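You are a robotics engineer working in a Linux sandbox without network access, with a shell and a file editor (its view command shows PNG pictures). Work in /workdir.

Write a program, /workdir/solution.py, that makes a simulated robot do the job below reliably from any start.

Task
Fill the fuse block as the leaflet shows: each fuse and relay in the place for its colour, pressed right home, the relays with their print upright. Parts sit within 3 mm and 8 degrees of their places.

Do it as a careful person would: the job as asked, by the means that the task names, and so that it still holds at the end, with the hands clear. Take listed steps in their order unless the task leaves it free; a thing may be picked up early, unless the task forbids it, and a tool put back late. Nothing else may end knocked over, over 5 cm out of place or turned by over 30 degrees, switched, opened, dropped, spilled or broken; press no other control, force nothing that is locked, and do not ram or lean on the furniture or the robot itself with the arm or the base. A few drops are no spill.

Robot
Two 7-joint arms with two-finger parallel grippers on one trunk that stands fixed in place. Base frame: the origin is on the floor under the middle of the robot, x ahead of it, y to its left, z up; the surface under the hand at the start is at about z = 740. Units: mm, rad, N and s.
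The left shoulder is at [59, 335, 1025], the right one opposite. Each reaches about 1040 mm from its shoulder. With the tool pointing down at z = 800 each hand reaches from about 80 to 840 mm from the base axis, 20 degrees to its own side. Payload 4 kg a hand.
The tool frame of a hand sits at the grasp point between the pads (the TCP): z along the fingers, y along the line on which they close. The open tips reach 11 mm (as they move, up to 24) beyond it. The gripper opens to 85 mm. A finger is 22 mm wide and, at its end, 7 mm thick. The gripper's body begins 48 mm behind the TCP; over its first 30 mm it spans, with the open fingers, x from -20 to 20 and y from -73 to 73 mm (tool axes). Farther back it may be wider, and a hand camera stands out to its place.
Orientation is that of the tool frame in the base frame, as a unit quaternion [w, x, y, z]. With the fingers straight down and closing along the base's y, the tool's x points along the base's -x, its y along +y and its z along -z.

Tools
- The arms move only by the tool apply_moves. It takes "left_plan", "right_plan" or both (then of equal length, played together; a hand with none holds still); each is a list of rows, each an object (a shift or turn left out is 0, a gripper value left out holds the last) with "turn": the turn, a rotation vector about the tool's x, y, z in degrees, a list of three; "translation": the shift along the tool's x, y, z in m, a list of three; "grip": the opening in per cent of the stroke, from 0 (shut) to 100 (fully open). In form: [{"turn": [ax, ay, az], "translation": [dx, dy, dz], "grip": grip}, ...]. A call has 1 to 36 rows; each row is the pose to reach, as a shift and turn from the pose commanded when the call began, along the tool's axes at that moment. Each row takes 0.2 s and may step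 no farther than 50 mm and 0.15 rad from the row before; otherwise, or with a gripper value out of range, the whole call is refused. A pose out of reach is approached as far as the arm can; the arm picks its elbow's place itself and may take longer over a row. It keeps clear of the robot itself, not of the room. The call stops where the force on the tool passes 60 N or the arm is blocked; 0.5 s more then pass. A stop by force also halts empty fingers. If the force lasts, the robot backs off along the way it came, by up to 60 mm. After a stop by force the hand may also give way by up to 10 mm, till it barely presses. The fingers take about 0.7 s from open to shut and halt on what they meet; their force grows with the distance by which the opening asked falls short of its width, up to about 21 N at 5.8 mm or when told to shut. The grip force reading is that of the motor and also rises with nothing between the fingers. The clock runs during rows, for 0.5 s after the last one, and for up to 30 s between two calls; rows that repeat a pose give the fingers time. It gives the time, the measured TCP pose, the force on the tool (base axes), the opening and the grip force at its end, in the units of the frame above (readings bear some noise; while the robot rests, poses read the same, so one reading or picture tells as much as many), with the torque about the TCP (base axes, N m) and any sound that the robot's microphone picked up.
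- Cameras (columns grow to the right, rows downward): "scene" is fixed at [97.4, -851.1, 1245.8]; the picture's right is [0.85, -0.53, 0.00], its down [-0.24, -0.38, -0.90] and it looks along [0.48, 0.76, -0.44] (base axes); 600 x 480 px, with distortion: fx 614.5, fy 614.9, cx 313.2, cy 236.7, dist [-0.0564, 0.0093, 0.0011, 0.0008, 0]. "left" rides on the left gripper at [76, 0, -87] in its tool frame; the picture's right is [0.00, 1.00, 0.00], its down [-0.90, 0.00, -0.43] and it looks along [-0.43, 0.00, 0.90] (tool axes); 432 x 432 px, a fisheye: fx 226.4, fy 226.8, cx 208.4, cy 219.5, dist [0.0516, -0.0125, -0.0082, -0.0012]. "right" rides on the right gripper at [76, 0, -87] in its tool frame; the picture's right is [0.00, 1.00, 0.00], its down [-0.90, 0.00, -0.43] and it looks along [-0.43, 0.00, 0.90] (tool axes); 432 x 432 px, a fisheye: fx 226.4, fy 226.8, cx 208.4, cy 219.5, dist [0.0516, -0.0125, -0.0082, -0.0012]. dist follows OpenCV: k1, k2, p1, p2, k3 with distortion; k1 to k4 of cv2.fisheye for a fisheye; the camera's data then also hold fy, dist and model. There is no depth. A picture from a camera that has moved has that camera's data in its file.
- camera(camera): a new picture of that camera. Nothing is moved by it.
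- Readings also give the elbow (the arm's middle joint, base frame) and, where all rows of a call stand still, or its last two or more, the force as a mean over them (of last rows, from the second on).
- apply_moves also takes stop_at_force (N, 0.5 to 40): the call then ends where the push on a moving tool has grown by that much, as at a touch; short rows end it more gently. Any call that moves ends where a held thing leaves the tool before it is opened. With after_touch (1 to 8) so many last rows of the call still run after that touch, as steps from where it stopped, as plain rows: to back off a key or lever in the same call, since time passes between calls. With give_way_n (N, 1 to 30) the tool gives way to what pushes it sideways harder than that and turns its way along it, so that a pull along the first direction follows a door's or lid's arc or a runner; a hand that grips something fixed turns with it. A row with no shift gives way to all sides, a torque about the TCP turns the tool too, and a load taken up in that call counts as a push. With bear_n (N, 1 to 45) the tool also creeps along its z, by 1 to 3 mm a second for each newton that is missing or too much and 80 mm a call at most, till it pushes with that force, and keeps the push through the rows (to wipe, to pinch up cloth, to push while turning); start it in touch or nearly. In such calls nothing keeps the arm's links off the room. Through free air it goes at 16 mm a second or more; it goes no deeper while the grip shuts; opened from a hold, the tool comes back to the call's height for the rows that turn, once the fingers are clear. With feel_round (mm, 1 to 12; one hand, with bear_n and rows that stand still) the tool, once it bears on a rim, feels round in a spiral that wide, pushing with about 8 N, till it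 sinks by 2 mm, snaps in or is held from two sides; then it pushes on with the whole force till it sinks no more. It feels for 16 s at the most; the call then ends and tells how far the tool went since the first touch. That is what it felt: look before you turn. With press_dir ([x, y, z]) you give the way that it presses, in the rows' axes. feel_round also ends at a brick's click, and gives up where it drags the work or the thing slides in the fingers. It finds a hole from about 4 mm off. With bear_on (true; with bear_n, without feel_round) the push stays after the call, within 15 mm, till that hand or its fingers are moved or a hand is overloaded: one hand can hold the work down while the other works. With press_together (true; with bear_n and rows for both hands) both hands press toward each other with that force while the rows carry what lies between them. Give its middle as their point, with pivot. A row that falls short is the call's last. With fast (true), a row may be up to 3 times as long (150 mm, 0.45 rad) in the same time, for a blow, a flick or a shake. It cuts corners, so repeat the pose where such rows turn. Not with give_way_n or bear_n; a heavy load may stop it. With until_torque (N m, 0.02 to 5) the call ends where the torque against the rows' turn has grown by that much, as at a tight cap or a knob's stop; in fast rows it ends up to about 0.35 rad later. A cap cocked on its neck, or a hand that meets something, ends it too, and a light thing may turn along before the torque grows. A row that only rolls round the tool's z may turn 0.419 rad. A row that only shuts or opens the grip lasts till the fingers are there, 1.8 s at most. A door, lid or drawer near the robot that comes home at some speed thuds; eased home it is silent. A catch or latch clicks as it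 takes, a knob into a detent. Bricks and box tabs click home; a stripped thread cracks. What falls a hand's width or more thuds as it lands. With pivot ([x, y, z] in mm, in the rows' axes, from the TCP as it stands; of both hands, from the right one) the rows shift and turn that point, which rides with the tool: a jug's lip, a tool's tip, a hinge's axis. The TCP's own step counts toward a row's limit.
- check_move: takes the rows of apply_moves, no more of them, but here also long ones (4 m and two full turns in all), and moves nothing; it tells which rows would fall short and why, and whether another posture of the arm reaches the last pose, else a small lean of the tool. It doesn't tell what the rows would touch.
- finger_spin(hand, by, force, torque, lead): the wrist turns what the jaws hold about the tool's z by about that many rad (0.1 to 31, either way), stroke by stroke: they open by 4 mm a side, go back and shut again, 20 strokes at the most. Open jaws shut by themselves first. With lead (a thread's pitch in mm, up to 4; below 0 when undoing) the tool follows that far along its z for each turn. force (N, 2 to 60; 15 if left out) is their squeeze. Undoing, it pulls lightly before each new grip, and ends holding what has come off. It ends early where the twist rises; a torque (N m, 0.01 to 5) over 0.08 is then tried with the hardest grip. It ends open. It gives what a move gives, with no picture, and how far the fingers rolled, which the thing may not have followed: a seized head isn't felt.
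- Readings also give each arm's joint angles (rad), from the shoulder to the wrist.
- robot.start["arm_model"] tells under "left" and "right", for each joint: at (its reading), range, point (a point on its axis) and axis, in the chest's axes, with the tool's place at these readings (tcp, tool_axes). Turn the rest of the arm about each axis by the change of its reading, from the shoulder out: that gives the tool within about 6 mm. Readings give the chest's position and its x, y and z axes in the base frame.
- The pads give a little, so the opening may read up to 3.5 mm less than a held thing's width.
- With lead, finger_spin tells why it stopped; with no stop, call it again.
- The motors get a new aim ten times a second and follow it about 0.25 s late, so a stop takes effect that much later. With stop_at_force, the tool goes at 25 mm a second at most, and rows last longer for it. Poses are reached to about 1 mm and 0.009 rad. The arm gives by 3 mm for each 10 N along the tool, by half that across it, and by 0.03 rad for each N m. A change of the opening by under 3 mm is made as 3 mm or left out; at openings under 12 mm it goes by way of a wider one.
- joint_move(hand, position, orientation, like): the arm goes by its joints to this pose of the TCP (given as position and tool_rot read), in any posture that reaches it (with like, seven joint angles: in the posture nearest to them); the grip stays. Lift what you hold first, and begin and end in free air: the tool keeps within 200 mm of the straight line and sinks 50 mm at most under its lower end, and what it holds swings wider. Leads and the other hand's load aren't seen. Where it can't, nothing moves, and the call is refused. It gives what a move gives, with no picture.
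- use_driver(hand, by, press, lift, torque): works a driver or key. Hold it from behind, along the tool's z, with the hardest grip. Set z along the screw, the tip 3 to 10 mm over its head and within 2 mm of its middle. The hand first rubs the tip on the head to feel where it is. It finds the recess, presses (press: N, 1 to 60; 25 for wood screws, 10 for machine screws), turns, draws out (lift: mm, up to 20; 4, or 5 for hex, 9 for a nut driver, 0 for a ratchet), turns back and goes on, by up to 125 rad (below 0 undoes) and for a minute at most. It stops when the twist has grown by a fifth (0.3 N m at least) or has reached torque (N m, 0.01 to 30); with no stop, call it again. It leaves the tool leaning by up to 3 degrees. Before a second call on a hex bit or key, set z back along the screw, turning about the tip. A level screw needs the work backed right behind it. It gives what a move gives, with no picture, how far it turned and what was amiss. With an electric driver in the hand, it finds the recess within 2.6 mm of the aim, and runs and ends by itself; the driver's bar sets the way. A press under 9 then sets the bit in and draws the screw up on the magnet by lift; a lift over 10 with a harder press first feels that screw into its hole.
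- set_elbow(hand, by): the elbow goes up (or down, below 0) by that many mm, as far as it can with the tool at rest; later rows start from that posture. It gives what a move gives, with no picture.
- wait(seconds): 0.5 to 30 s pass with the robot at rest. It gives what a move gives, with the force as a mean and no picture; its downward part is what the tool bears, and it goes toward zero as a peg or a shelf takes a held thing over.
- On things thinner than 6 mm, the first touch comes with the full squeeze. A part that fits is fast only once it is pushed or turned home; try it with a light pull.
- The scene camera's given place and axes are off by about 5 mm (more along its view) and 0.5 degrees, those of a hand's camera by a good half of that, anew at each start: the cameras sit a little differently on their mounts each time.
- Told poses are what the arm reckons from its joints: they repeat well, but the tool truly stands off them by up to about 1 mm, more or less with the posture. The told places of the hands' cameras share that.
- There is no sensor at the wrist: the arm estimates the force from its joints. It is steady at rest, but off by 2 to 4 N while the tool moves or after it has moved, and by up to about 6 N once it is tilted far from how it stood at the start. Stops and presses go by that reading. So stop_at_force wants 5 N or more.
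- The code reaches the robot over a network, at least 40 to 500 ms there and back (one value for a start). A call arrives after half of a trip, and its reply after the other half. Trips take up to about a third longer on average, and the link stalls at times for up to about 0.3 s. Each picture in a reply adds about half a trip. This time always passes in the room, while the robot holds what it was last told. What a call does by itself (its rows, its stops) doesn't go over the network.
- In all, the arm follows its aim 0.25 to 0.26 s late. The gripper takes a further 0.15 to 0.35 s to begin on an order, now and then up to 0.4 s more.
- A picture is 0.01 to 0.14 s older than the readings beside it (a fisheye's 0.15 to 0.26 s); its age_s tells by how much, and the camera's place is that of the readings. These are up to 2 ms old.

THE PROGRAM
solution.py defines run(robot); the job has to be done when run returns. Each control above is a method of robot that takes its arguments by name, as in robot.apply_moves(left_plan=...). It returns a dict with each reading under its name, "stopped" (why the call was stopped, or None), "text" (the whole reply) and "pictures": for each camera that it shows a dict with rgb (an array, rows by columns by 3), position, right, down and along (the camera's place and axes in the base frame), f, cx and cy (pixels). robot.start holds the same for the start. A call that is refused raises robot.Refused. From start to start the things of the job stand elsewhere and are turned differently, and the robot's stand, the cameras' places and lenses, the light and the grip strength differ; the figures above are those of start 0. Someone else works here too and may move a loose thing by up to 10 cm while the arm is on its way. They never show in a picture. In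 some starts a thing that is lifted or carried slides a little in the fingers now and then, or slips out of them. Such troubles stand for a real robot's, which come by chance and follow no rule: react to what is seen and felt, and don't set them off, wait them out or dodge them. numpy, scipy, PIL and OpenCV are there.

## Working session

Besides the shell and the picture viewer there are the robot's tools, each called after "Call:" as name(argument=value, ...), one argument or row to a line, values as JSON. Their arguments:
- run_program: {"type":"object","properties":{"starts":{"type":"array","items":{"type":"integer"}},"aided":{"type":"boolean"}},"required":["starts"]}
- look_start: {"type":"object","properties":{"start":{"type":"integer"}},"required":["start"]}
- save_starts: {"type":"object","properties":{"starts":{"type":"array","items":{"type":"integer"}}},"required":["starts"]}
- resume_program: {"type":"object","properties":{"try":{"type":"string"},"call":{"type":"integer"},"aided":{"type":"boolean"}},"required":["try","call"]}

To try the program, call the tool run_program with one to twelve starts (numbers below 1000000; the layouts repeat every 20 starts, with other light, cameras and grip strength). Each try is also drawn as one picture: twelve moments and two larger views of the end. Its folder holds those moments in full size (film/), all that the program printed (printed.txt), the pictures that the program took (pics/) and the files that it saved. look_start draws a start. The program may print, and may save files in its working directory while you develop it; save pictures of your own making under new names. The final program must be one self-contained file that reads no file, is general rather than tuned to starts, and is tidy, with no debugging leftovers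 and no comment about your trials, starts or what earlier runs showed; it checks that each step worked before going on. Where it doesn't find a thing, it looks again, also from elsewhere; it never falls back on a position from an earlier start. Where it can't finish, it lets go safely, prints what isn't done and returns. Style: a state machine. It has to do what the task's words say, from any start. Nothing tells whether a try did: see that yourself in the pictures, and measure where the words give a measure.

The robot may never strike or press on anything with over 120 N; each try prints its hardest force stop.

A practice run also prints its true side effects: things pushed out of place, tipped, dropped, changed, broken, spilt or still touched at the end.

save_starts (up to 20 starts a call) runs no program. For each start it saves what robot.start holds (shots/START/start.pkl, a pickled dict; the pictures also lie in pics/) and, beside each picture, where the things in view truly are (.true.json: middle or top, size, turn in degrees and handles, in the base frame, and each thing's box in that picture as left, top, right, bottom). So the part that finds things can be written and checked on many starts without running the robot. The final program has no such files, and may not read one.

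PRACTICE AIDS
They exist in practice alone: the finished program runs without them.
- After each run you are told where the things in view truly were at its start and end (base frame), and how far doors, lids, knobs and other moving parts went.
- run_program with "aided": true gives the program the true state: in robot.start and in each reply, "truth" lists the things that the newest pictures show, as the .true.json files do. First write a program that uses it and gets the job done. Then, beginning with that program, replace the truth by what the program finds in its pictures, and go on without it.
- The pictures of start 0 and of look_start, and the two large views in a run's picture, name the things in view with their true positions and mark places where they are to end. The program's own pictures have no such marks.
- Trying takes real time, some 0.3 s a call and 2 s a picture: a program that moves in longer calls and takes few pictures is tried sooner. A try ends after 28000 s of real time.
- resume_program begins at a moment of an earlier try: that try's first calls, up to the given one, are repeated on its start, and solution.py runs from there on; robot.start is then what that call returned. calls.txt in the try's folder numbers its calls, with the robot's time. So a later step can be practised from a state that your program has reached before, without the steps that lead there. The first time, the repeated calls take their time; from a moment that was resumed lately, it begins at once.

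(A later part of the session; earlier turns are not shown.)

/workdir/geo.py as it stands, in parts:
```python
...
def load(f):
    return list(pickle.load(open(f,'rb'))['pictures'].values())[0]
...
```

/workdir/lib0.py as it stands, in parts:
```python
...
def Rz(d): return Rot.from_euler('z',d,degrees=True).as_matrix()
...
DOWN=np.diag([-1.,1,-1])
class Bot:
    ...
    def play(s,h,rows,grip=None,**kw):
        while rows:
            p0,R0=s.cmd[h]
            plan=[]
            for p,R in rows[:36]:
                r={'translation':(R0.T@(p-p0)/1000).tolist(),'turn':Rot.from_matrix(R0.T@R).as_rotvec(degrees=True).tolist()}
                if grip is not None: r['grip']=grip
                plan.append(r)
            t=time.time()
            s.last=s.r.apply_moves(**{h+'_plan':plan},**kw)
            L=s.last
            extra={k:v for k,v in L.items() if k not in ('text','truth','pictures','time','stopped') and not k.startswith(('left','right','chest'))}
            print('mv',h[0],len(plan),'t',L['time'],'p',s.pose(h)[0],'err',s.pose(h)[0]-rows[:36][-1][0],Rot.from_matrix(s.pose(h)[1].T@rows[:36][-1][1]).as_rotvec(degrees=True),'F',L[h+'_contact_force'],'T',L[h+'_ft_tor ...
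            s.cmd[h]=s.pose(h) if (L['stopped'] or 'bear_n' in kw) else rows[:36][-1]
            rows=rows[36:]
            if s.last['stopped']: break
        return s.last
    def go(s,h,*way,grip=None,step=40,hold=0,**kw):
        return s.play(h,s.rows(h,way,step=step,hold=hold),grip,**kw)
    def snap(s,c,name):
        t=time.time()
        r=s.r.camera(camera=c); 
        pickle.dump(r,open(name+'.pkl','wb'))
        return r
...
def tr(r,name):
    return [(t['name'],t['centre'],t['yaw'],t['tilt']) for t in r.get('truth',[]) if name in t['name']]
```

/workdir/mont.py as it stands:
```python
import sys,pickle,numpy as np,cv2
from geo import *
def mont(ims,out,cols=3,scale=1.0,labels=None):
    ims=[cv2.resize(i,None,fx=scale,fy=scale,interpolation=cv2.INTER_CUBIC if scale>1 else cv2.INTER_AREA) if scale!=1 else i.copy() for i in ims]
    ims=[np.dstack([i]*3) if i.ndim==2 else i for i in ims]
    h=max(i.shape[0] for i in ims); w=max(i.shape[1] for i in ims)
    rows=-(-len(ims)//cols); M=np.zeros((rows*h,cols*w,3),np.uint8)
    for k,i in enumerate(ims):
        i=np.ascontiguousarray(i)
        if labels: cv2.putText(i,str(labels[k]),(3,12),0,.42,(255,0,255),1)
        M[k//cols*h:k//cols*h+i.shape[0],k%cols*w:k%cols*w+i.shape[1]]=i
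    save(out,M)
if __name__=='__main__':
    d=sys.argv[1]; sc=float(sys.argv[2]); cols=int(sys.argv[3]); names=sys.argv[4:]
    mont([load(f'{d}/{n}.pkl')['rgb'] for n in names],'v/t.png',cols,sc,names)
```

Call:
run_program(
  starts=[0],
  aided=true,
)

```text
start 0: the program ran to its end; ended at 52 s after 40 calls; force stops 0; side effects: none; picture: runs/007_start0/film.png
truly, at the start (base frame, mm): orange fuse middle [540.0, 180.0, 765.0], turned 90.0 degrees; yellow fuse middle [440.0, 180.0, 765.0], turned 90.0 degrees; red fuse middle [636.0, 140.0, 744.0], turned -15.0 degrees; green fuse middle [440.0, 252.0, 765.0], turned 90.0 degrees; blue fuse middle [704.0, 238.0, 744.0], turned -7.0 degrees; green fuse middle [550.0, 46.0, 747.0], turned 12.0 degrees; blue fuse middle [494.0, 196.0, 744.0], turned 58.0 degrees; yellow fuse middle [410.0, 21.0, 744.0], turned -35.0 degrees; orange fuse middle [468.0, 44.0, 749.0], turned 117.0 degrees; red fuse middle [685.0, 166.0, 744.0], turned -41.0 degrees; grey relay middle [485.0, -404.0, 754.0], turned 78.0 degrees; white relay middle [368.0, -383.0, 754.0], turned 104.0 degrees; white relay middle [618.0, -419.0, 754.0], turned -148.0 degrees; grey relay middle [532.0, -303.0, 754.0], turned 77.0 degrees; fuse leaflet middle [724.0, -142.0, 873.0], turned -91.0 degrees; fuse stand middle [540.0, 180.0, 750.0], turned -90.0 degrees
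truly, at the end (base frame, mm): orange fuse middle [540.0, 180.0, 765.0], turned 90.0 degrees; yellow fuse middle [440.0, 180.0, 765.0], turned 90.0 degrees; red fuse middle [636.0, 140.0, 744.0], turned -15.0 degrees; green fuse middle [440.0, 252.0, 765.0], turned 90.0 degrees; blue fuse middle [704.0, 238.0, 744.0], turned -7.0 degrees; green fuse middle [550.0, 46.0, 747.0], turned 12.0 degrees; blue fuse middle [494.0, 196.0, 744.0], turned 58.0 degrees; yellow fuse middle [500.0, -64.0, 778.0], turned 90.0 degrees; orange fuse middle [468.0, 44.0, 749.0], turned 117.0 degrees; red fuse middle [685.0, 166.0, 744.0], turned -41.0 degrees; grey relay middle [485.0, -404.0, 754.0], turned 78.0 degrees; white relay middle [368.0, -383.0, 754.0], turned 104.0 degrees; white relay middle [618.0, -419.0, 754.0], turned -148.0 degrees; grey relay middle [532.0, -303.0, 754.0], turned 77.0 degrees; fuse stand middle [440.0, 180.0, 750.0], turned -90.0 degrees; fuse leaflet middle [724.0, -142.0, 873.0], turned -91.0 degrees
.2, -0.2] T [-0.03, 0.29, 0.13] op 29.1  
[('yellow fuse', [440.0, 180.0, 765.0], 90.0, 0), ('yellow fuse', [410.0, 21.0, 840.0], -38.0, 87)]
[0.08, 0.691, -0.567, 2.046, -1.307, 0.347, -0.808] 28.1 (array([400.1, -65.9, 874. ]), array([[ 0.  ,  1.  , -0.  ],
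       [ 0.71, -0.  , -0.71],
       [-0.71,  0.  , -0.71]]))
mv r 8 t 30.3 p [ 399.9 -137.1  917. ] err [-0.1  -0.74  0.64] [-0.23  0.04 -0.11] F [2.1, -0.1, 1.3] T [-0.21, -0.12, 0.31] op 20.7  
mv r 2 t 31.6 p [ 399.5 -109.4  889.4] err [-0.5   0.09 -0.09] [-0.23  0.04 -0.11] F [1.1, 0.9, 0.0] T [-0.25, -0.21, 0.2] op 20.7  
mv r 6 t 33.6 p [399.3 -93.9 874.1] err [-0.7   0.03  0.17] [-0.23  0.04 -0.11] F [2.4, 1.2, -0.1] T [-0.16, -0.14, 0.42] op 20.7  
mv r 1 t 35.2 p [399.3 -94.  874.2] err [-0.7  -0.07  0.27] [-0.23  0.04 -0.11] F [2.4, 1.4, 0.0] T [-0.2, -0.12, 0.43] op 8.7  
[-0.9, -1.9, -0.1]
mv l 1 t 36.4 p [400.1 -65.9 874.2] err [0.1  0.17 0.27] [ 0.01  0.15 -0.18] F [-0.9, -2.1, -0.2] T [0.26, -0.05, 0.2] op 40.8  
mv l 2 t 37.4 p [400.  -44.8 894.8] err [ 0.    0.06 -0.34] [ 0.01  0.15 -0.18] F [-1.1, -1.3, 0.0] T [0.15, -0.01, 0.12] op 40.5  
[('yellow fuse', [440.0, 180.0, 765.0], 90.0, 0), ('yellow fuse', [401.0, -77.0, 855.0], 90.0, 42)]
mv l 8 t 40.2 p [399.8 200.4 950.3] err [-0.2  0.4  0.3] [ 0.09  0.08 -0.21] F [0.7, -2.3, 0.4] T [0.23, 0.12, 0.01] op 40.5  
mv r 9 t 42.6 p [500.5 -64.5 818.5] err [-0.5 -0.5  0.5] [-0.11 -0.11  0.23] F [-0.3, -0.4, 1.2] T [0.02, 0.07, -0.04] op 8.7  
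[('yellow fuse', [440.0, 180.0, 765.0], 90.0, 0), ('yellow fuse', [501.0, -65.0, 793.0], 90.0, 2)]
mv r 4 t 48.9 p [499.  -63.7 803.2] err [ -2.    0.3 -14.8] [-0.46  0.57  0.23] F [-0.4, 1.4, 1.3] T [-0.3, -0.17, -0.03] op 8.7 stopped in row 4 (right hand): it sank and bears again, or is held from two sides; the commanded pose is now the measured one {'the right tool went since the first touch': [-1.7, 0.6, -13.4], 'heard': 'snap', 'stopped in row 4 (right hand)': 'it sank and bears again, or is held from two sides; the commanded pose is now the measured one'}
[('yellow fuse', [440.0, 180.0, 765.0], 90.0, 0), ('yellow fuse', [500.0, -64.0, 778.0], 90.0, 0)]
mv r 1 t 50.3 p [498.9 -63.6 803.1] err [-0.1  0.1 -0.1] [0. 0. 0.] F [-1.0, 1.8, 1.4] T [-0.28, -0.21, 0.01] op 17.7  
mv r 3 t 51.5 p [501.4 -64.2 869.9] err [ 0.4 -0.2 -0.1] [-0.23  0.23  0.23] F [-0.7, 1.3, 0.0] T [-0.2, 0.01, -0.07] op 17.7  
[('yellow fuse', [440.0, 180.0, 765.0], 90.0, 0), ('yellow fuse', [500.0, -64.0, 778.0], 90.0, 0)]
```

```bash
cd /workdir; cat runs/007*/printed.txt | cut -c1-420
```

```text
mv r 4 t 1.4 p [ 419.5 -250.5  950.4] err [-0.5 -0.5  0.4] [-0.    0.11  0.11] F [0.1, -0.3, 0.3] T [0.02, 0.03, -0.02] op 20.7  
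[ 0.82 -0.57  0.  ] [ 0.82 -0.57  0.  ]
every row is in reach
left hand would fall short: row 1, 2 (row 1: joint 6, 7 at its end (1 is at the shoulder); short by 2.0 mm and 0.593 rad; another posture of the arm reaches the last pose)
mv l 7 t 3.7 p [404.1  24.6 879.8] err [-0.82  0.04 -0.2 ] [ 0.11 -0.23 -0.11] F [-0.6, -0.1, -0.4] T [-0.03, 0.07, 0.0] op 40.8  
[1.223, 0.628, 0.777, 1.73, -0.51, 0.998, 0.351] 9.4 (array([404.5,  24.4, 880.2]), array([[ 0.82, -0.57,  0.  ],
       [-0.57, -0.82,  0.  ],
       [-0.  , -0.  , -1.  ]]))
mv l 4 t 10.8 p [404.8  24.9 790.1] err [-0.12  0.34  0.1 ] [-0.11  0.03  0.09] F [0.9, -1.0, 0.8] T [0.21, 0.19, 0.03] op 40.8  
mv l 2 t 11.8 p [404.9  24.9 790.1] err [-0.14  0.69  0.2 ] [-0.11  0.03  0.09] F [0.9, -1.0, 0.8] T [0.21, 0.21, 0.03] op 40.8  
  miss [-0.02  0.34  0.1 ]
mv l 2 t 12.8 p [405.3  23.2 790.2] err [ 0.24 -0.67  0.4 ] [-0.11  0.03 -0.02] F [1.1, -1.1, 0.8] T [0.15, 0.26, 0.01] op 40.8  
  miss [ 0.38 -1.36  0.2 ]
mv l 2 t 13.8 p [404.8  25.1 789.8] err [ 0.11 -0.12  0.2 ] [-0.11  0.03  0.09] F [0.8, -1.3, 0.7] T [0.17, 0.26, 0.05] op 40.8  
  miss [-0.12  0.54 -0.2 ]
mv l 2 t 15.0 p [404.8  25.1 789.7] err [-0.01  0.42 -0.1 ] [-0.11  0.03  0.09] F [0.8, -1.3, 0.7] T [0.17, 0.23, 0.07] op 40.8  
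  miss [-0.12  0.54 -0.3 ]
mv l 12 t 18.0 p [405.   25.  762.2] err [0.08 0.44 7.2 ] [-0.11  0.03 -0.02] F [-0.6, -0.1, 2.6] T [0.04, 0.04, 0.11] op 40.8 stopped in row 12 (left hand): the force on the tool changed by as much as was asked; the commanded pose now lies on the row's line, as far along as the tool got {'stopped in row 12 (left hand)': "the force on the tool changed by as much as was asked; the commanded pose now lies on the row's 
mv l 1 t 18.8 p [404.7  24.5 764.3] err [-0.3 -0.5  0.1] [-0.11  0.03 -0.02] F [-0.7, -0.4, 1.1] T [0.04, -0.02, 0.07] op 40.8  
mv l 1 t 20.2 p [404.7  24.5 764.3] err [-0.3 -0.5  0.1] [-0.11  0.03 -0.02] F [-0.7, -0.3, 1.2] T [0.03, -0.03, 0.07] op 29.1  
mv l 3 t 21.5 p [404.7  24.4 860.3] err [-0.22 -0.16  0.3 ] [-0.11  0.03 -0.02] F [0.8, 0.2, -0.2] T [-0.03, 0.29, 0.13] op 29.1  
[('yellow fuse', [440.0, 180.0, 765.0], 90.0, 0), ('yellow fuse', [410.0, 21.0, 840.0], -38.0, 87)]
[0.08, 0.691, -0.567, 2.046, -1.307, 0.347, -0.808] 28.1 (array([400.1, -65.9, 874. ]), array([[ 0.  ,  1.  , -0.  ],
       [ 0.71, -0.  , -0.71],
       [-0.71,  0.  , -0.71]]))
mv r 8 t 30.3 p [ 399.9 -137.1  917. ] err [-0.1  -0.74  0.64] [-0.23  0.04 -0.11] F [2.1, -0.1, 1.3] T [-0.21, -0.12, 0.31] op 20.7  
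mv r 2 t 31.6 p [ 399.5 -109.4  889.4] err [-0.5   0.09 -0.09] [-0.23  0.04 -0.11] F [1.1, 0.9, 0.0] T [-0.25, -0.21, 0.2] op 20.7  
mv r 6 t 33.6 p [399.3 -93.9 874.1] err [-0.7   0.03  0.17] [-0.23  0.04 -0.11] F [2.4, 1.2, -0.1] T [-0.16, -0.14, 0.42] op 20.7  
mv r 1 t 35.2 p [399.3 -94.  874.2] err [-0.7  -0.07  0.27] [-0.23  0.04 -0.11] F [2.4, 1.4, 0.0] T [-0.2, -0.12, 0.43] op 8.7  
[-0.9, -1.9, -0.1]
mv l 1 t 36.4 p [400.1 -65.9 874.2] err [0.1  0.17 0.27] [ 0.01  0.15 -0.18] F [-0.9, -2.1, -0.2] T [0.26, -0.05, 0.2] op 40.8  
mv l 2 t 37.4 p [400.  -44.8 894.8] err [ 0.    0.06 -0.34] [ 0.01  0.15 -0.18] F [-1.1, -1.3, 0.0] T [0.15, -0.01, 0.12] op 40.5  
[('yellow fuse', [440.0, 180.0, 765.0], 90.0, 0), ('yellow fuse', [401.0, -77.0, 855.0], 90.0, 42)]
mv l 8 t 40.2 p [399.8 200.4 950.3] err [-0.2  0.4  0.3] [ 0.09  0.08 -0.21] F [0.7, -2.3, 0.4] T [0.23, 0.12, 0.01] op 40.5  
mv r 9 t 42.6 p [500.5 -64.5 818.5] err [-0.5 -0.5  0.5] [-0.11 -0.11  0.23] F [-0.3, -0.4, 1.2] T [0.02, 0.07, -0.04] op 8.7  
[('yellow fuse', [440.0, 180.0, 765.0], 90.0, 0), ('yellow fuse', [501.0, -65.0, 793.0], 90.0, 2)]
mv r 4 t 48.9 p [499.  -63.7 803.2] err [ -2.    0.3 -14.8] [-0.46  0.57  0.23] F [-0.4, 1.4, 1.3] T [-0.3, -0.17, -0.03] op 8.7 stopped in row 4 (right hand): it sank and bears again, or is held from two sides; the commanded pose is now the measured one {'the right tool went since the first touch': [-1.7, 0.6, -13.4], 'heard': 'snap', 'stopped in row 4 (right hand)': 'it sank and bears again, or is held from two sid
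[('yellow fuse', [440.0, 180.0, 765.0], 90.0, 0), ('yellow fuse', [500.0, -64.0, 778.0], 90.0, 0)]
mv r 1 t 50.3 p [498.9 -63.6 803.1] err [-0.1  0.1 -0.1] [0. 0. 0.] F [-1.0, 1.8, 1.4] T [-0.28, -0.21, 0.01] op 17.7  
mv r 3 t 51.5 p [501.4 -64.2 869.9] err [ 0.4 -0.2 -0.1] [-0.23  0.23  0.23] F [-0.7, 1.3, 0.0] T [-0.2, 0.01, -0.07] op 17.7  
[('yellow fuse', [440.0, 180.0, 765.0], 90.0, 0), ('yellow fuse', [500.0, -64.0, 778.0], 90.0, 0)]
```

```bash
cd /workdir; python3 mont.py runs/007_start0 1.0 4 p0 p2 h0a h0b h1b h2a h2b h3a h3b i0 i2 h0s
```

```text
(no output)
```

View /workdir/v/t.png

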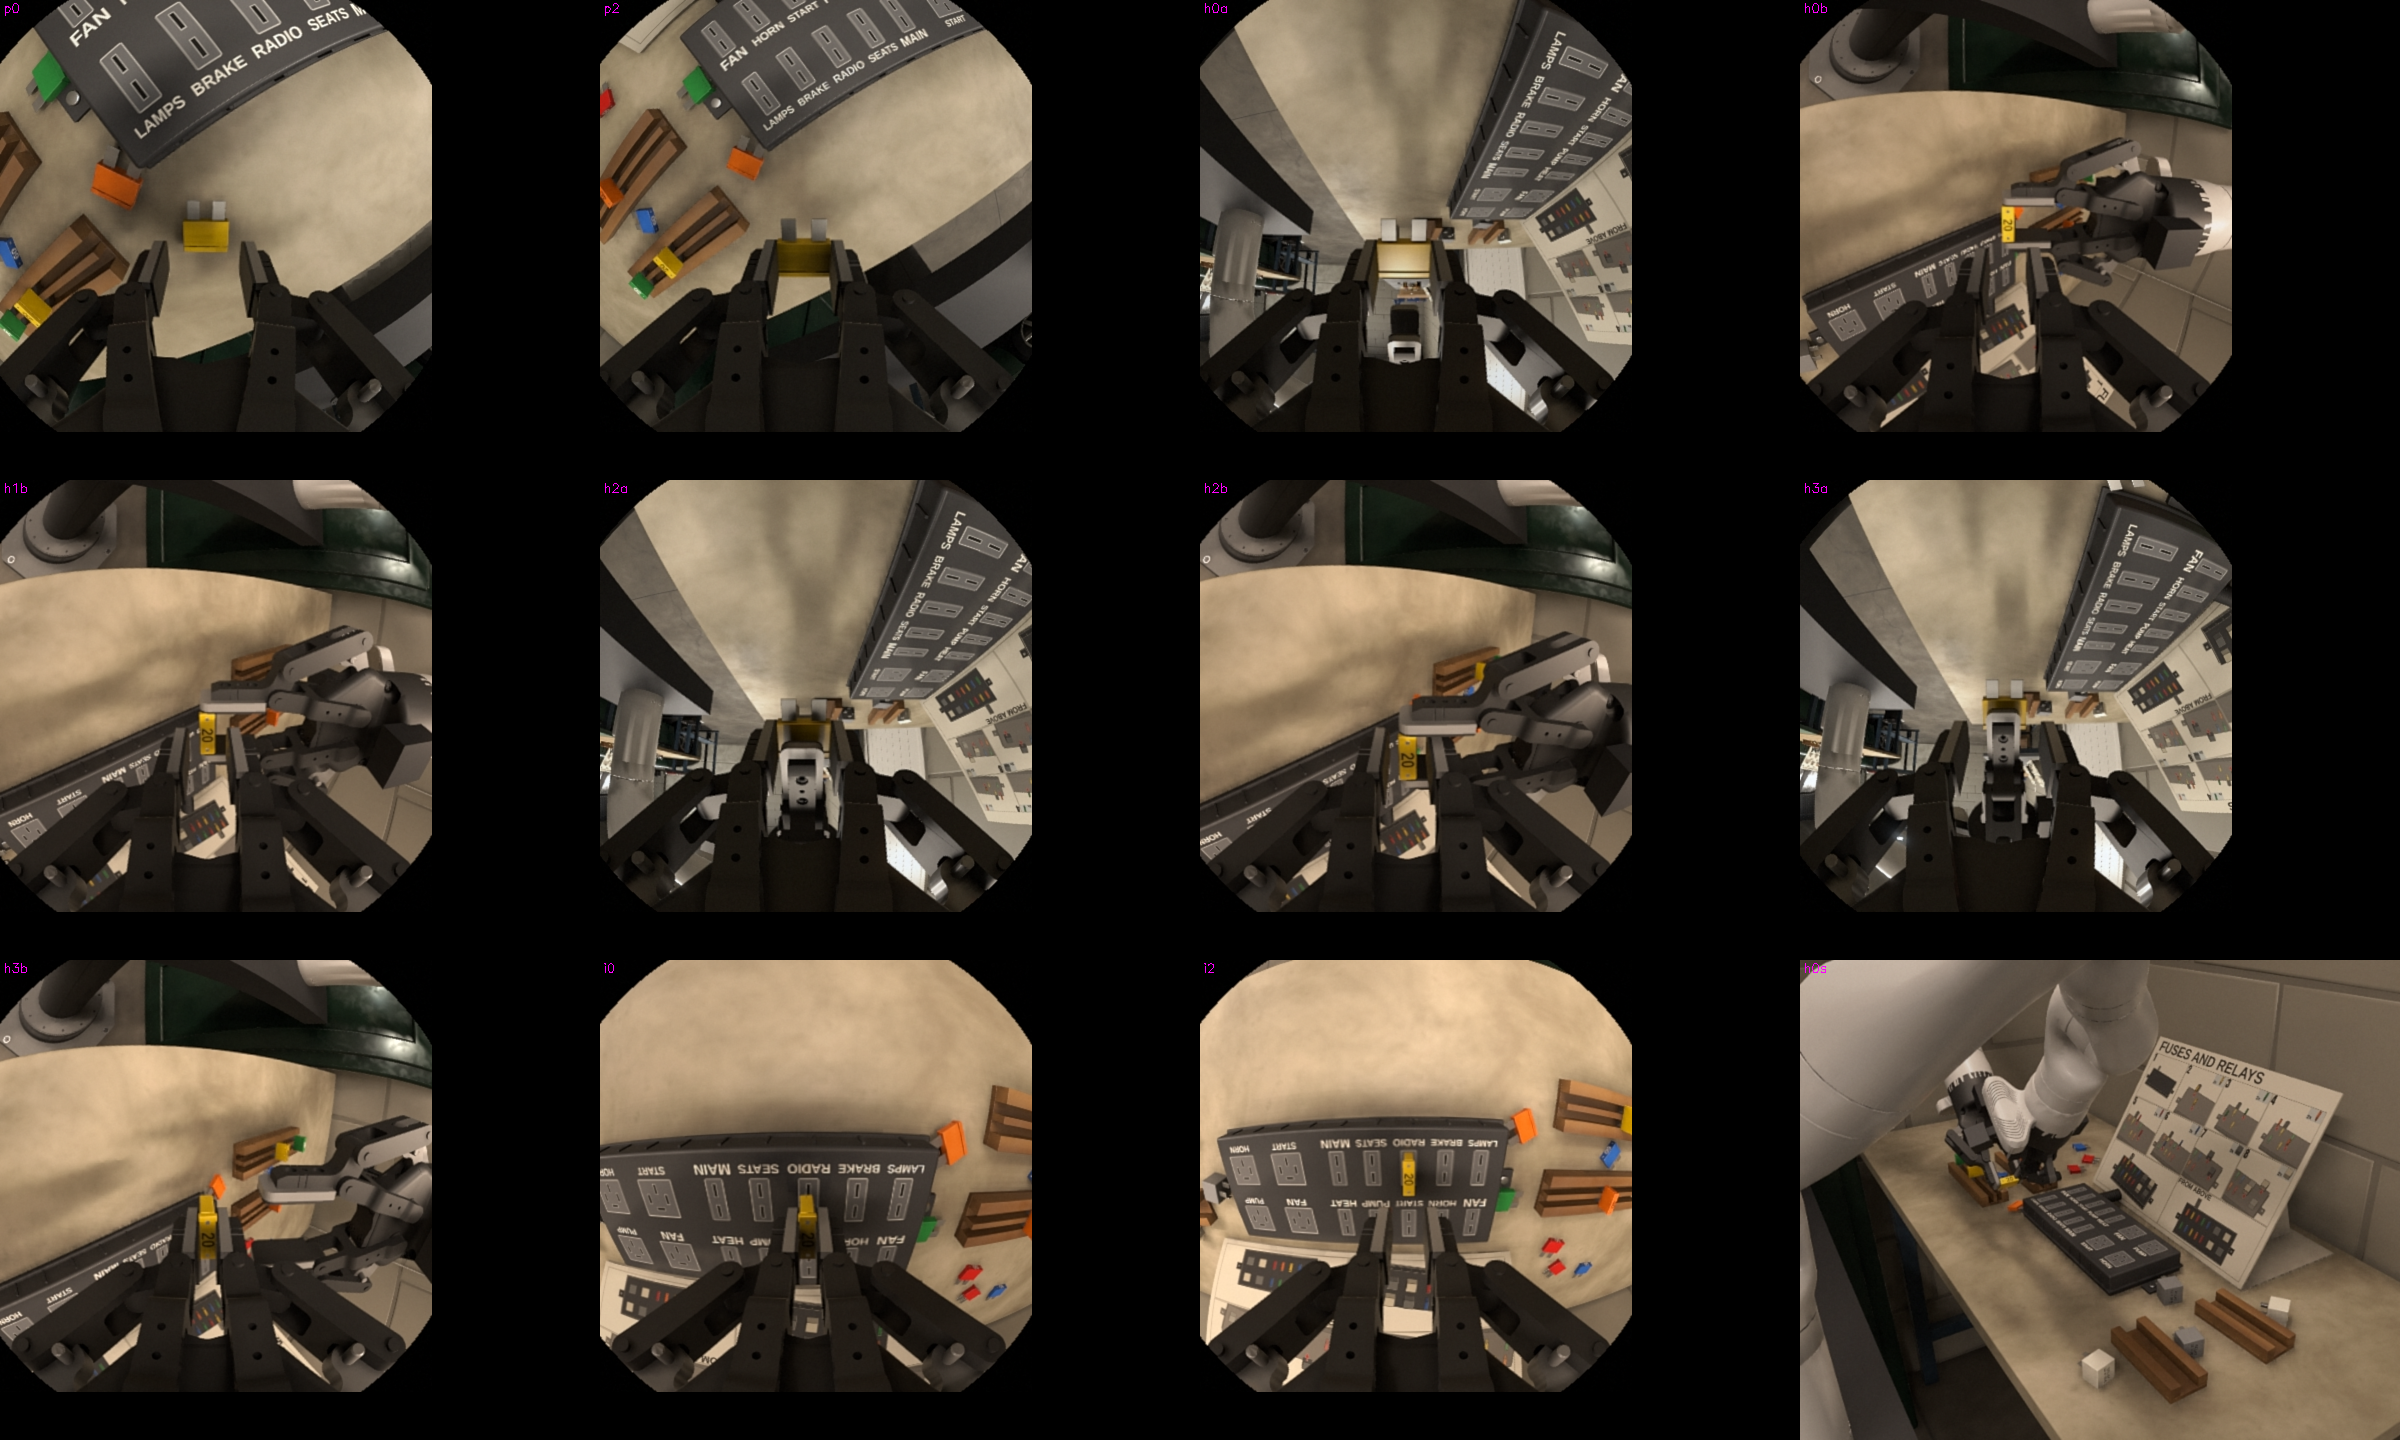

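```bash
cd /workdir; python3 - <<'E'
s=open('lib0.py').read()
s=s.replace("not k.startswith(('left','right','chest'))","not k.startswith(('left','right','chest','stopped'))").replace("L['stopped'] or '',","(L['stopped'] or '')[:90],'q',np.array(L[h+'_joint angles']),")
s=s.replace("    def snap(s,c,name):","""    def spin(s,h,deg,grip=None):
        p,R=s.cmd[h]; n=math.ceil(abs(deg)/22)
        return s.play(h,[(p,R@Rz(-deg*i/n)) for i in range(1,n+1)],grip)
    def snap(s,c,name):""")
open('lib0.py','w').write(s)
E
cat > e5.py <<'E'
def run(robot):
    b=Bot(robot); A,B='right','left'
    b.go(B,([420,250,950],DOWN),grip=47)
    a=104
    u=np.array([math.cos(math.radians(a)),math.sin(math.radians(a)),0])
    c=np.array([368,-383,0])-6*u
    b.go(A,(c+[0,0,880],DOWN),grip=48)
    b.spin(A,a-180); R=b.cmd[A][1]
    b.go(A,(c+[0,0,800],R),hold=1)
    b.snap(A,'p0')
    b.go(A,(c+[0,0,766],R),step=4,stop_at_force=6)
    b.go(A,b.cmd[A],grip=0); b.snap(A,'p1')
    b.go(A,(c+[0,0,875],R)); r=b.snap(A,'p2'); print(tr(r,'white'))
    H=np.array([400,-80,860.])   # body centre
    b.go(A,(H+[0,0,11],R))
    b.spin(A,-270-(a-180)); RA=b.cmd[A][1]; print(RA)
    RB=np.array([[-1,0,0],[0,0,-1],[0,-1,0]]).T
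    pB=H-RB[:,2]*(23.2-3)
    b.go(B,(pB-RB[:,2]*100,RB),hold=1); b.snap(B,'h0b')
    b.go(B,(pB-RB[:,2]*25,RB),hold=1); b.snap(B,'h1b'); b.snap('scene','h0s')
    b.go(B,(pB,RB),step=5,hold=1,stop_at_force=6); b.snap(A,'h2a'); b.snap(B,'h2b')
    b.go(B,b.cmd[B],grip=0); print(b.last['right_contact_force'])
    b.go(A,b.cmd[A],grip=48)
    b.go(A,(H+[0,0,50],RA),hold=1); b.snap(A,'h3a'); r=b.snap(B,'h3b'); print(tr(r,'white'))
    b.go(A,(H+[0,-30,80],RA),([400,-400,950],RA))
    b.go(B,([400,-80,900],RB),([420,-120,900],DOWN),([500,-176,850],DOWN),([500,-176,822],DOWN),hold=1); r=b.snap(B,'i0'); print(tr(r,'white'))
    b.go(B,b.cmd[B],hold=3,bear_n=15,feel_round=4)
    r=b.snap(B,'i1'); print(tr(r,'white'))
E
cat lib0.py e5.py > solution.py
```

```text
(no output)
```

Call:
run_program(
  starts=[0],
  aided=true,
)

```text
start 0: the program ran to its end; ended at 45 s after 30 calls; force stops 0; side effects: none; picture: runs/008_start0/film.png
truly, at the start (base frame, mm): orange fuse middle [540.0, 180.0, 765.0], turned 90.0 degrees; yellow fuse middle [440.0, 180.0, 765.0], turned 90.0 degrees; red fuse middle [636.0, 140.0, 744.0], turned -15.0 degrees; green fuse middle [440.0, 252.0, 765.0], turned 90.0 degrees; blue fuse middle [704.0, 238.0, 744.0], turned -7.0 degrees; green fuse middle [550.0, 46.0, 747.0], turned 12.0 degrees; blue fuse middle [494.0, 196.0, 744.0], turned 58.0 degrees; yellow fuse middle [410.0, 21.0, 744.0], turned -35.0 degrees; orange fuse middle [468.0, 44.0, 749.0], turned 117.0 degrees; red fuse middle [685.0, 166.0, 744.0], turned -41.0 degrees; grey relay middle [485.0, -404.0, 754.0], turned 78.0 degrees; white relay middle [368.0, -383.0, 754.0], turned 104.0 degrees; white relay middle [618.0, -419.0, 754.0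], turned -148.0 degrees; grey relay middle [532.0, -303.0, 754.0], turned 77.0 degrees; fuse leaflet middle [724.0, -142.0, 873.0], turned -91.0 degrees; fuse stand middle [540.0, 180.0, 750.0], turned -90.0 degrees
truly, at the end (base frame, mm): orange fuse middle [540.0, 180.0, 765.0], turned 90.0 degrees; yellow fuse middle [440.0, 180.0, 765.0], turned 90.0 degrees; green fuse middle [440.0, 252.0, 765.0], turned 90.0 degrees; blue fuse middle [704.0, 238.0, 744.0], turned -7.0 degrees; blue fuse middle [494.0, 196.0, 744.0], turned 58.0 degrees; yellow fuse middle [410.0, 21.0, 744.0], turned -35.0 degrees; orange fuse middle [468.0, 44.0, 749.0], turned 117.0 degrees; grey relay middle [485.0, -404.0, 754.0], turned 78.0 degrees; white relay middle [422.0, -82.0, 754.0], turned 141.0 degrees; white relay middle [618.0, -419.0, 754.0], turned -148.0 degrees; grey relay middle [532.0, -303.0, 754.0], turned 77.0 degrees; fuse stand middle [440.0, 180.0, 750.0], turned -90.0 degrees; fuse stand middle [540.0, 180.0, 750.0], turned -90.0 degrees; relay stand middle [440.0, -405.0, 750.0], turned -90.0 degrees; relay stand middle [570.0, -413.0, 750.0], turned -85.0 degrees; fuse leaflet middle [724.0, -142.0, 873.0], turned -91.0 degrees
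f base, trunk or arm so far': '63 N', 'stops so far': 2}
mv l 36 t 24.5 p [410.3 123.9 912.4] err [  8.41 145.72  42.93] [41.14 -0.45 -3.28] F [1.0, -0.9, -1.4] T [0.02, 0.31, -0.07] op 40.5 stopped in row 4 (left hand): the arm was blocked (upper arm on something outside); the co q [-0.74  0.74 -1.16  2.11  0.01  0.48  2.96] {'the left upper arm leant on something, up to 76 N': '', 'hardest press of base, trunk or arm so far': '74 N', 'stops so far': 3}
mv l 1 t 26.4 p [410.3 123.9 912.5] err [0.  0.  0.1] [0.01 0.15 0.07] F [1.1, -0.8, -1.3] T [0.01, 0.34, -0.08] op 0.0  q [-0.75  0.74 -1.16  2.11  0.01  0.48  2.96] {'hardest press of base, trunk or arm so far': '74 N', 'stops so far': 3}
[-0.4, 0.3, 0.3]
mv r 1 t 27.6 p [400.8 -80.  870.9] err [ 0.8  0.  -0.1] [ 0.   -0.16  0.32] F [-0.5, 0.1, 0.7] T [-0.05, -0.12, -0.03] op 41.1  q [ 1.44  0.89  1.4   1.88 -0.94  1.25 -1.29] {'heard': 'thud', 'hardest press of base, trunk or arm so far': '74 N', 'stops so far': 3}
mv r 2 t 28.6 p [400.3 -79.9 909.5] err [ 0.3  0.1 -0.5] [-0.16 -0.    0.32] F [-0.8, -0.8, 1.6] T [0.14, -0.2, -0.15] op 40.8  q [ 1.47  0.83  1.45  1.83 -0.86  1.31 -1.35] {'hardest press of base, trunk or arm so far': '74 N', 'stops so far': 3}
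[('white relay', [422.0, -82.0, 754.0], 141.0, 90), ('white relay', [618.0, -419.0, 754.0], -148.0, 90)]
mv r 10 t 31.6 p [ 402.  -400.1  949.6] err [ 2.  -0.1 -0.4] [0.08 0.08 0.32] F [-0.5, -0.1, 0.5] T [-0.02, -0.06, -0.02] op 41.1  q [ 0.82  0.53  1.48  1.98 -0.58  1.18 -0.66] {'hardest press of base, trunk or arm so far': '74 N', 'stops so far': 3}
mv l 25 t 32.5 p [411.1 110.6 912. ] err [-88.9 286.6  90. ] [-41.86   2.46  -3.17] F [0.9, -1.3, -1.2] T [0.06, 0.19, 0.01] op 0.0 stopped in row 2 (left hand): the arm was blocked; the commanded pose is now the measured  q [-0.74  0.79 -1.18  2.12  0.03  0.44  2.95] {'the left upper arm leant on something, up to 49 N': '', 'hardest press of base, trunk or arm so far': '74 N', 'stops so far': 4}
[('white relay', [422.0, -82.0, 754.0], 141.0, 90), ('white relay', [618.0, -419.0, 754.0], -148.0, 90)]
mv l 4 t 45.3 p [413.2  58.7 852.4] err [  2.1 -51.9 -59.6] [0.05 0.15 0.07] F [0.1, -0.2, -0.4] T [0.04, 0.27, 0.06] op 0.0  q [-0.49  0.89 -1.01  2.14  0.09  0.2   2.89] {'the left upper arm leant on something, up to 11 N': '', 'hardest press of base, trunk or arm so far': '74 N', 'stops so far': 4}
[('white relay', [422.0, -82.0, 754.0], 141.0, 90), ('white relay', [618.0, -419.0, 754.0], -148.0, 90)]
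```

```bash
cd /workdir; cat runs/008*/printed.txt | cut -c1-360; python3 -c "
from mont import *
ns='p0 p2 h0b h1b h2a h3a h3b i1'.split()
mont([load(f'runs/008_start0/{n}.pkl')['rgb'][130:330,110:310] for n in ns],'v/t.png',4,2,ns)"
```

```text
mv l 4 t 1.6 p [419.2 249.9 950.1] err [-0.8 -0.1  0.1] [ 0.11 -0.11  0.  ] F [-0.4, -0.8, -0.2] T [0.15, 0.01, 0.2] op 40.5  q [-0.3   0.33 -0.67  1.88  0.24  1.02  2.67] 
mv r 8 t 3.8 p [ 369.2 -389.3  879.5] err [-0.25 -0.48 -0.5 ] [0.11 0.11 0.23] F [0.0, 0.8, 0.5] T [-0.12, 0.12, 0.03] op 40.8  q [-0.83  0.39 -0.82  2.15  0.41  0.76  2.89] 
mv r 4 t 5.3 p [ 370.6 -389.   879.6] err [ 1.15 -0.18 -0.4 ] [ 0.41 -0.03 -0.35] F [0.1, -0.7, 0.3] T [0.0, 0.11, -0.04] op 40.8  q [-0.12  0.27  0.09  2.18 -0.04  0.69  2.05] 
mv r 3 t 6.5 p [ 370.  -389.1  800.1] err [ 0.55 -0.28  0.1 ] [ 0.09 -0.07 -0.1 ] F [-0.1, 0.7, 0.7] T [-0.11, -0.03, -0.02] op 40.8  q [-0.15  0.47  0.05  2.27 -0.06  0.4   2.07] 
mv r 9 t 9.1 p [ 369.5 -388.7  765.8] err [ 0.05  0.12 -0.2 ] [ 0.09 -0.07 -0.1 ] F [-0.4, 0.5, 1.4] T [-0.03, -0.05, 0.08] op 40.8  q [-0.17  0.57  0.03  2.29 -0.07  0.28  2.07] 
mv r 1 t 10.4 p [ 369.5 -388.7  766. ] err [0.05 0.12 0.  ] [ 0.09 -0.07 -0.1 ] F [-0.5, 0.4, 1.5] T [0.0, -0.04, 0.1] op 27.9  q [-0.17  0.57  0.03  2.29 -0.07  0.28  2.07] 
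mv r 3 t 11.8 p [ 368.4 -388.9  875.6] err [-1.05 -0.08  0.6 ] [ 0.09 -0.07 -0.03] F [-0.7, -0.1, -0.6] T [0.0, -0.06, -0.02] op 27.9  q [-0.13  0.28  0.08  2.18 -0.04  0.68  2.05] 
[('white relay', [367.0, -383.0, 864.0], 19.0, 90), ('white relay', [618.0, -419.0, 754.0], -148.0, 90)]
mv r 8 t 14.1 p [400.  -79.5 870.4] err [ 0.   0.5 -0.6] [-0.02  0.16 -0.03] F [0.1, 0.2, -0.1] T [-0.06, -0.09, 0.06] op 27.9  q [ 0.62  0.48 -0.02  1.85  0.02  0.81  1.17] 
mv r 9 t 17.4 p [400.4 -79.6 871.2] err [0.4 0.4 0.2] [ 0.   -0.16  0.32] F [-0.9, -0.1, 0.6] T [-0.15, -0.24, 0.01] op 27.9  q [ 1.44  0.89  1.4   1.88 -0.94  1.25 -1.29] 
[[ 0. -1.  0.]
 [-1. -0.  0.]
 [-0. -0. -1.]]
mv l 14 t 20.2 p [412.  162.3 912. ] err [ 12.  122.1  52. ] [53.64 -0.34 -0.84] F [-0.9, -0.5, 0.5] T [0.11, -0.1, 0.15] op 40.5 stopped in row 7 (left hand): the arm was blocked (upper arm on something outside); the co q [-0.8   0.7  -1.12  2.08 -0.01  0.59  3.  ] {'the left upper arm leant on something, up to 44 N': '', 'hardest press of base, trunk or ar
mv l 9 t 22.1 p [410.4 149.1 912.1] err [ 10.4 183.9  52.1] [51.93 -0.5  -2.18] F [0.9, -1.6, 0.0] T [0.3, 0.34, 0.09] op 40.5 stopped in row 2 (left hand): the arm was blocked (upper arm on something outside); the co q [-0.78  0.7  -1.11  2.09 -0.06  0.55  3.05] {'the left upper arm leant on something, up to 65 N': '', 'hardest press of base, trunk or arm s
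mv l 36 t 24.5 p [410.3 123.9 912.4] err [  8.41 145.72  42.93] [41.14 -0.45 -3.28] F [1.0, -0.9, -1.4] T [0.02, 0.31, -0.07] op 40.5 stopped in row 4 (left hand): the arm was blocked (upper arm on something outside); the co q [-0.74  0.74 -1.16  2.11  0.01  0.48  2.96] {'the left upper arm leant on something, up to 76 N': '', 'hardest press of base, trunk o
mv l 1 t 26.4 p [410.3 123.9 912.5] err [0.  0.  0.1] [0.01 0.15 0.07] F [1.1, -0.8, -1.3] T [0.01, 0.34, -0.08] op 0.0  q [-0.75  0.74 -1.16  2.11  0.01  0.48  2.96] {'hardest press of base, trunk or arm so far': '74 N', 'stops so far': 3}
[-0.4, 0.3, 0.3]
mv r 1 t 27.6 p [400.8 -80.  870.9] err [ 0.8  0.  -0.1] [ 0.   -0.16  0.32] F [-0.5, 0.1, 0.7] T [-0.05, -0.12, -0.03] op 41.1  q [ 1.44  0.89  1.4   1.88 -0.94  1.25 -1.29] {'heard': 'thud', 'hardest press of base, trunk or arm so far': '74 N', 'stops so far': 3}
mv r 2 t 28.6 p [400.3 -79.9 909.5] err [ 0.3  0.1 -0.5] [-0.16 -0.    0.32] F [-0.8, -0.8, 1.6] T [0.14, -0.2, -0.15] op 40.8  q [ 1.47  0.83  1.45  1.83 -0.86  1.31 -1.35] {'hardest press of base, trunk or arm so far': '74 N', 'stops so far': 3}
[('white relay', [422.0, -82.0, 754.0], 141.0, 90), ('white relay', [618.0, -419.0, 754.0], -148.0, 90)]
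mv r 10 t 31.6 p [ 402.  -400.1  949.6] err [ 2.  -0.1 -0.4] [0.08 0.08 0.32] F [-0.5, -0.1, 0.5] T [-0.02, -0.06, -0.02] op 41.1  q [ 0.82  0.53  1.48  1.98 -0.58  1.18 -0.66] {'hardest press of base, trunk or arm so far': '74 N', 'stops so far': 3}
mv l 25 t 32.5 p [411.1 110.6 912. ] err [-88.9 286.6  90. ] [-41.86   2.46  -3.17] F [0.9, -1.3, -1.2] T [0.06, 0.19, 0.01] op 0.0 stopped in row 2 (left hand): the arm was blocked; the commanded pose is now the measured  q [-0.74  0.79 -1.18  2.12  0.03  0.44  2.95] {'the left upper arm leant on something, up to 49 N': '', 'hardest press of base, trunk or 
[('white relay', [422.0, -82.0, 754.0], 141.0, 90), ('white relay', [618.0, -419.0, 754.0], -148.0, 90)]
mv l 4 t 45.3 p [413.2  58.7 852.4] err [  2.1 -51.9 -59.6] [0.05 0.15 0.07] F [0.1, -0.2, -0.4] T [0.04, 0.27, 0.06] op 0.0  q [-0.49  0.89 -1.01  2.14  0.09  0.2   2.89] {'the left upper arm leant on something, up to 11 N': '', 'hardest press of base, trunk or arm so far': '74 N', 'stops so far': 4}
[('white relay', [422.0, -82.0, 754.0], 141.0, 90), ('white relay', [618.0, -419.0, 754.0], -148.0, 90)]
```

View /workdir/v/t.png

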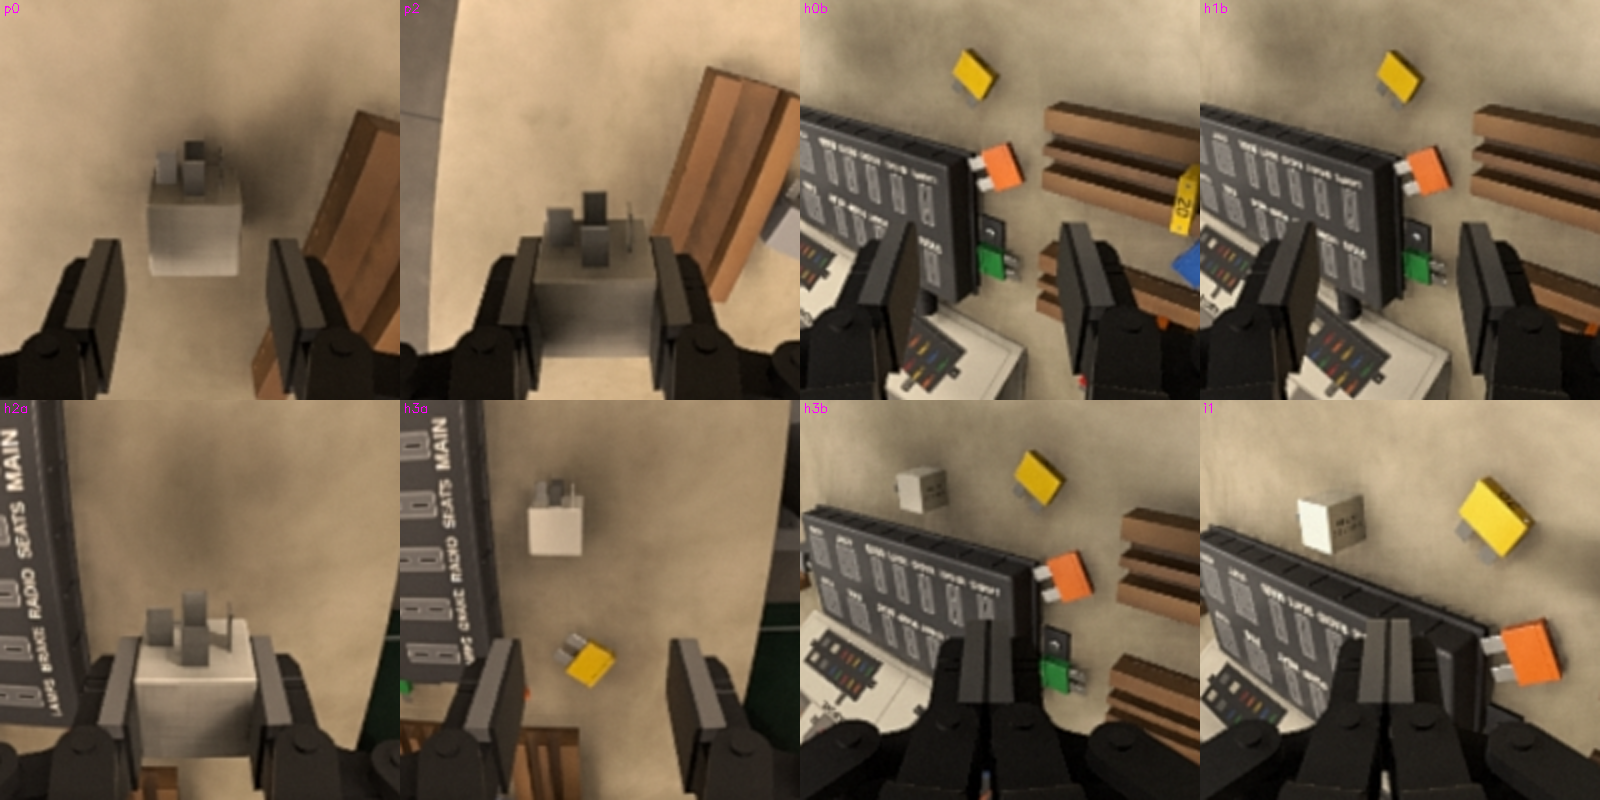

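```bash
cd /workdir
ls runs/008_start0/film; python3 -c "
from mont import *
import glob
fs=sorted(glob.glob('runs/008_start0/film/*'))
mont([cv2.imread(fs[i])[...,::-1] for i in (0,6)]+[cv2.imread(f'shots/{i}/pics/000_scene.png')[...,::-1] for i in (7,10,13,18)],'v/t.png',3,1)"
```

```text
00_0s.png
01_5s.png
02_5s.png
03_10s.png
04_17s.png
05_22s.png
06_22s.png
07_28s.png
08_33s.png
09_45s.png
10_45s.png
11_45s.png
```

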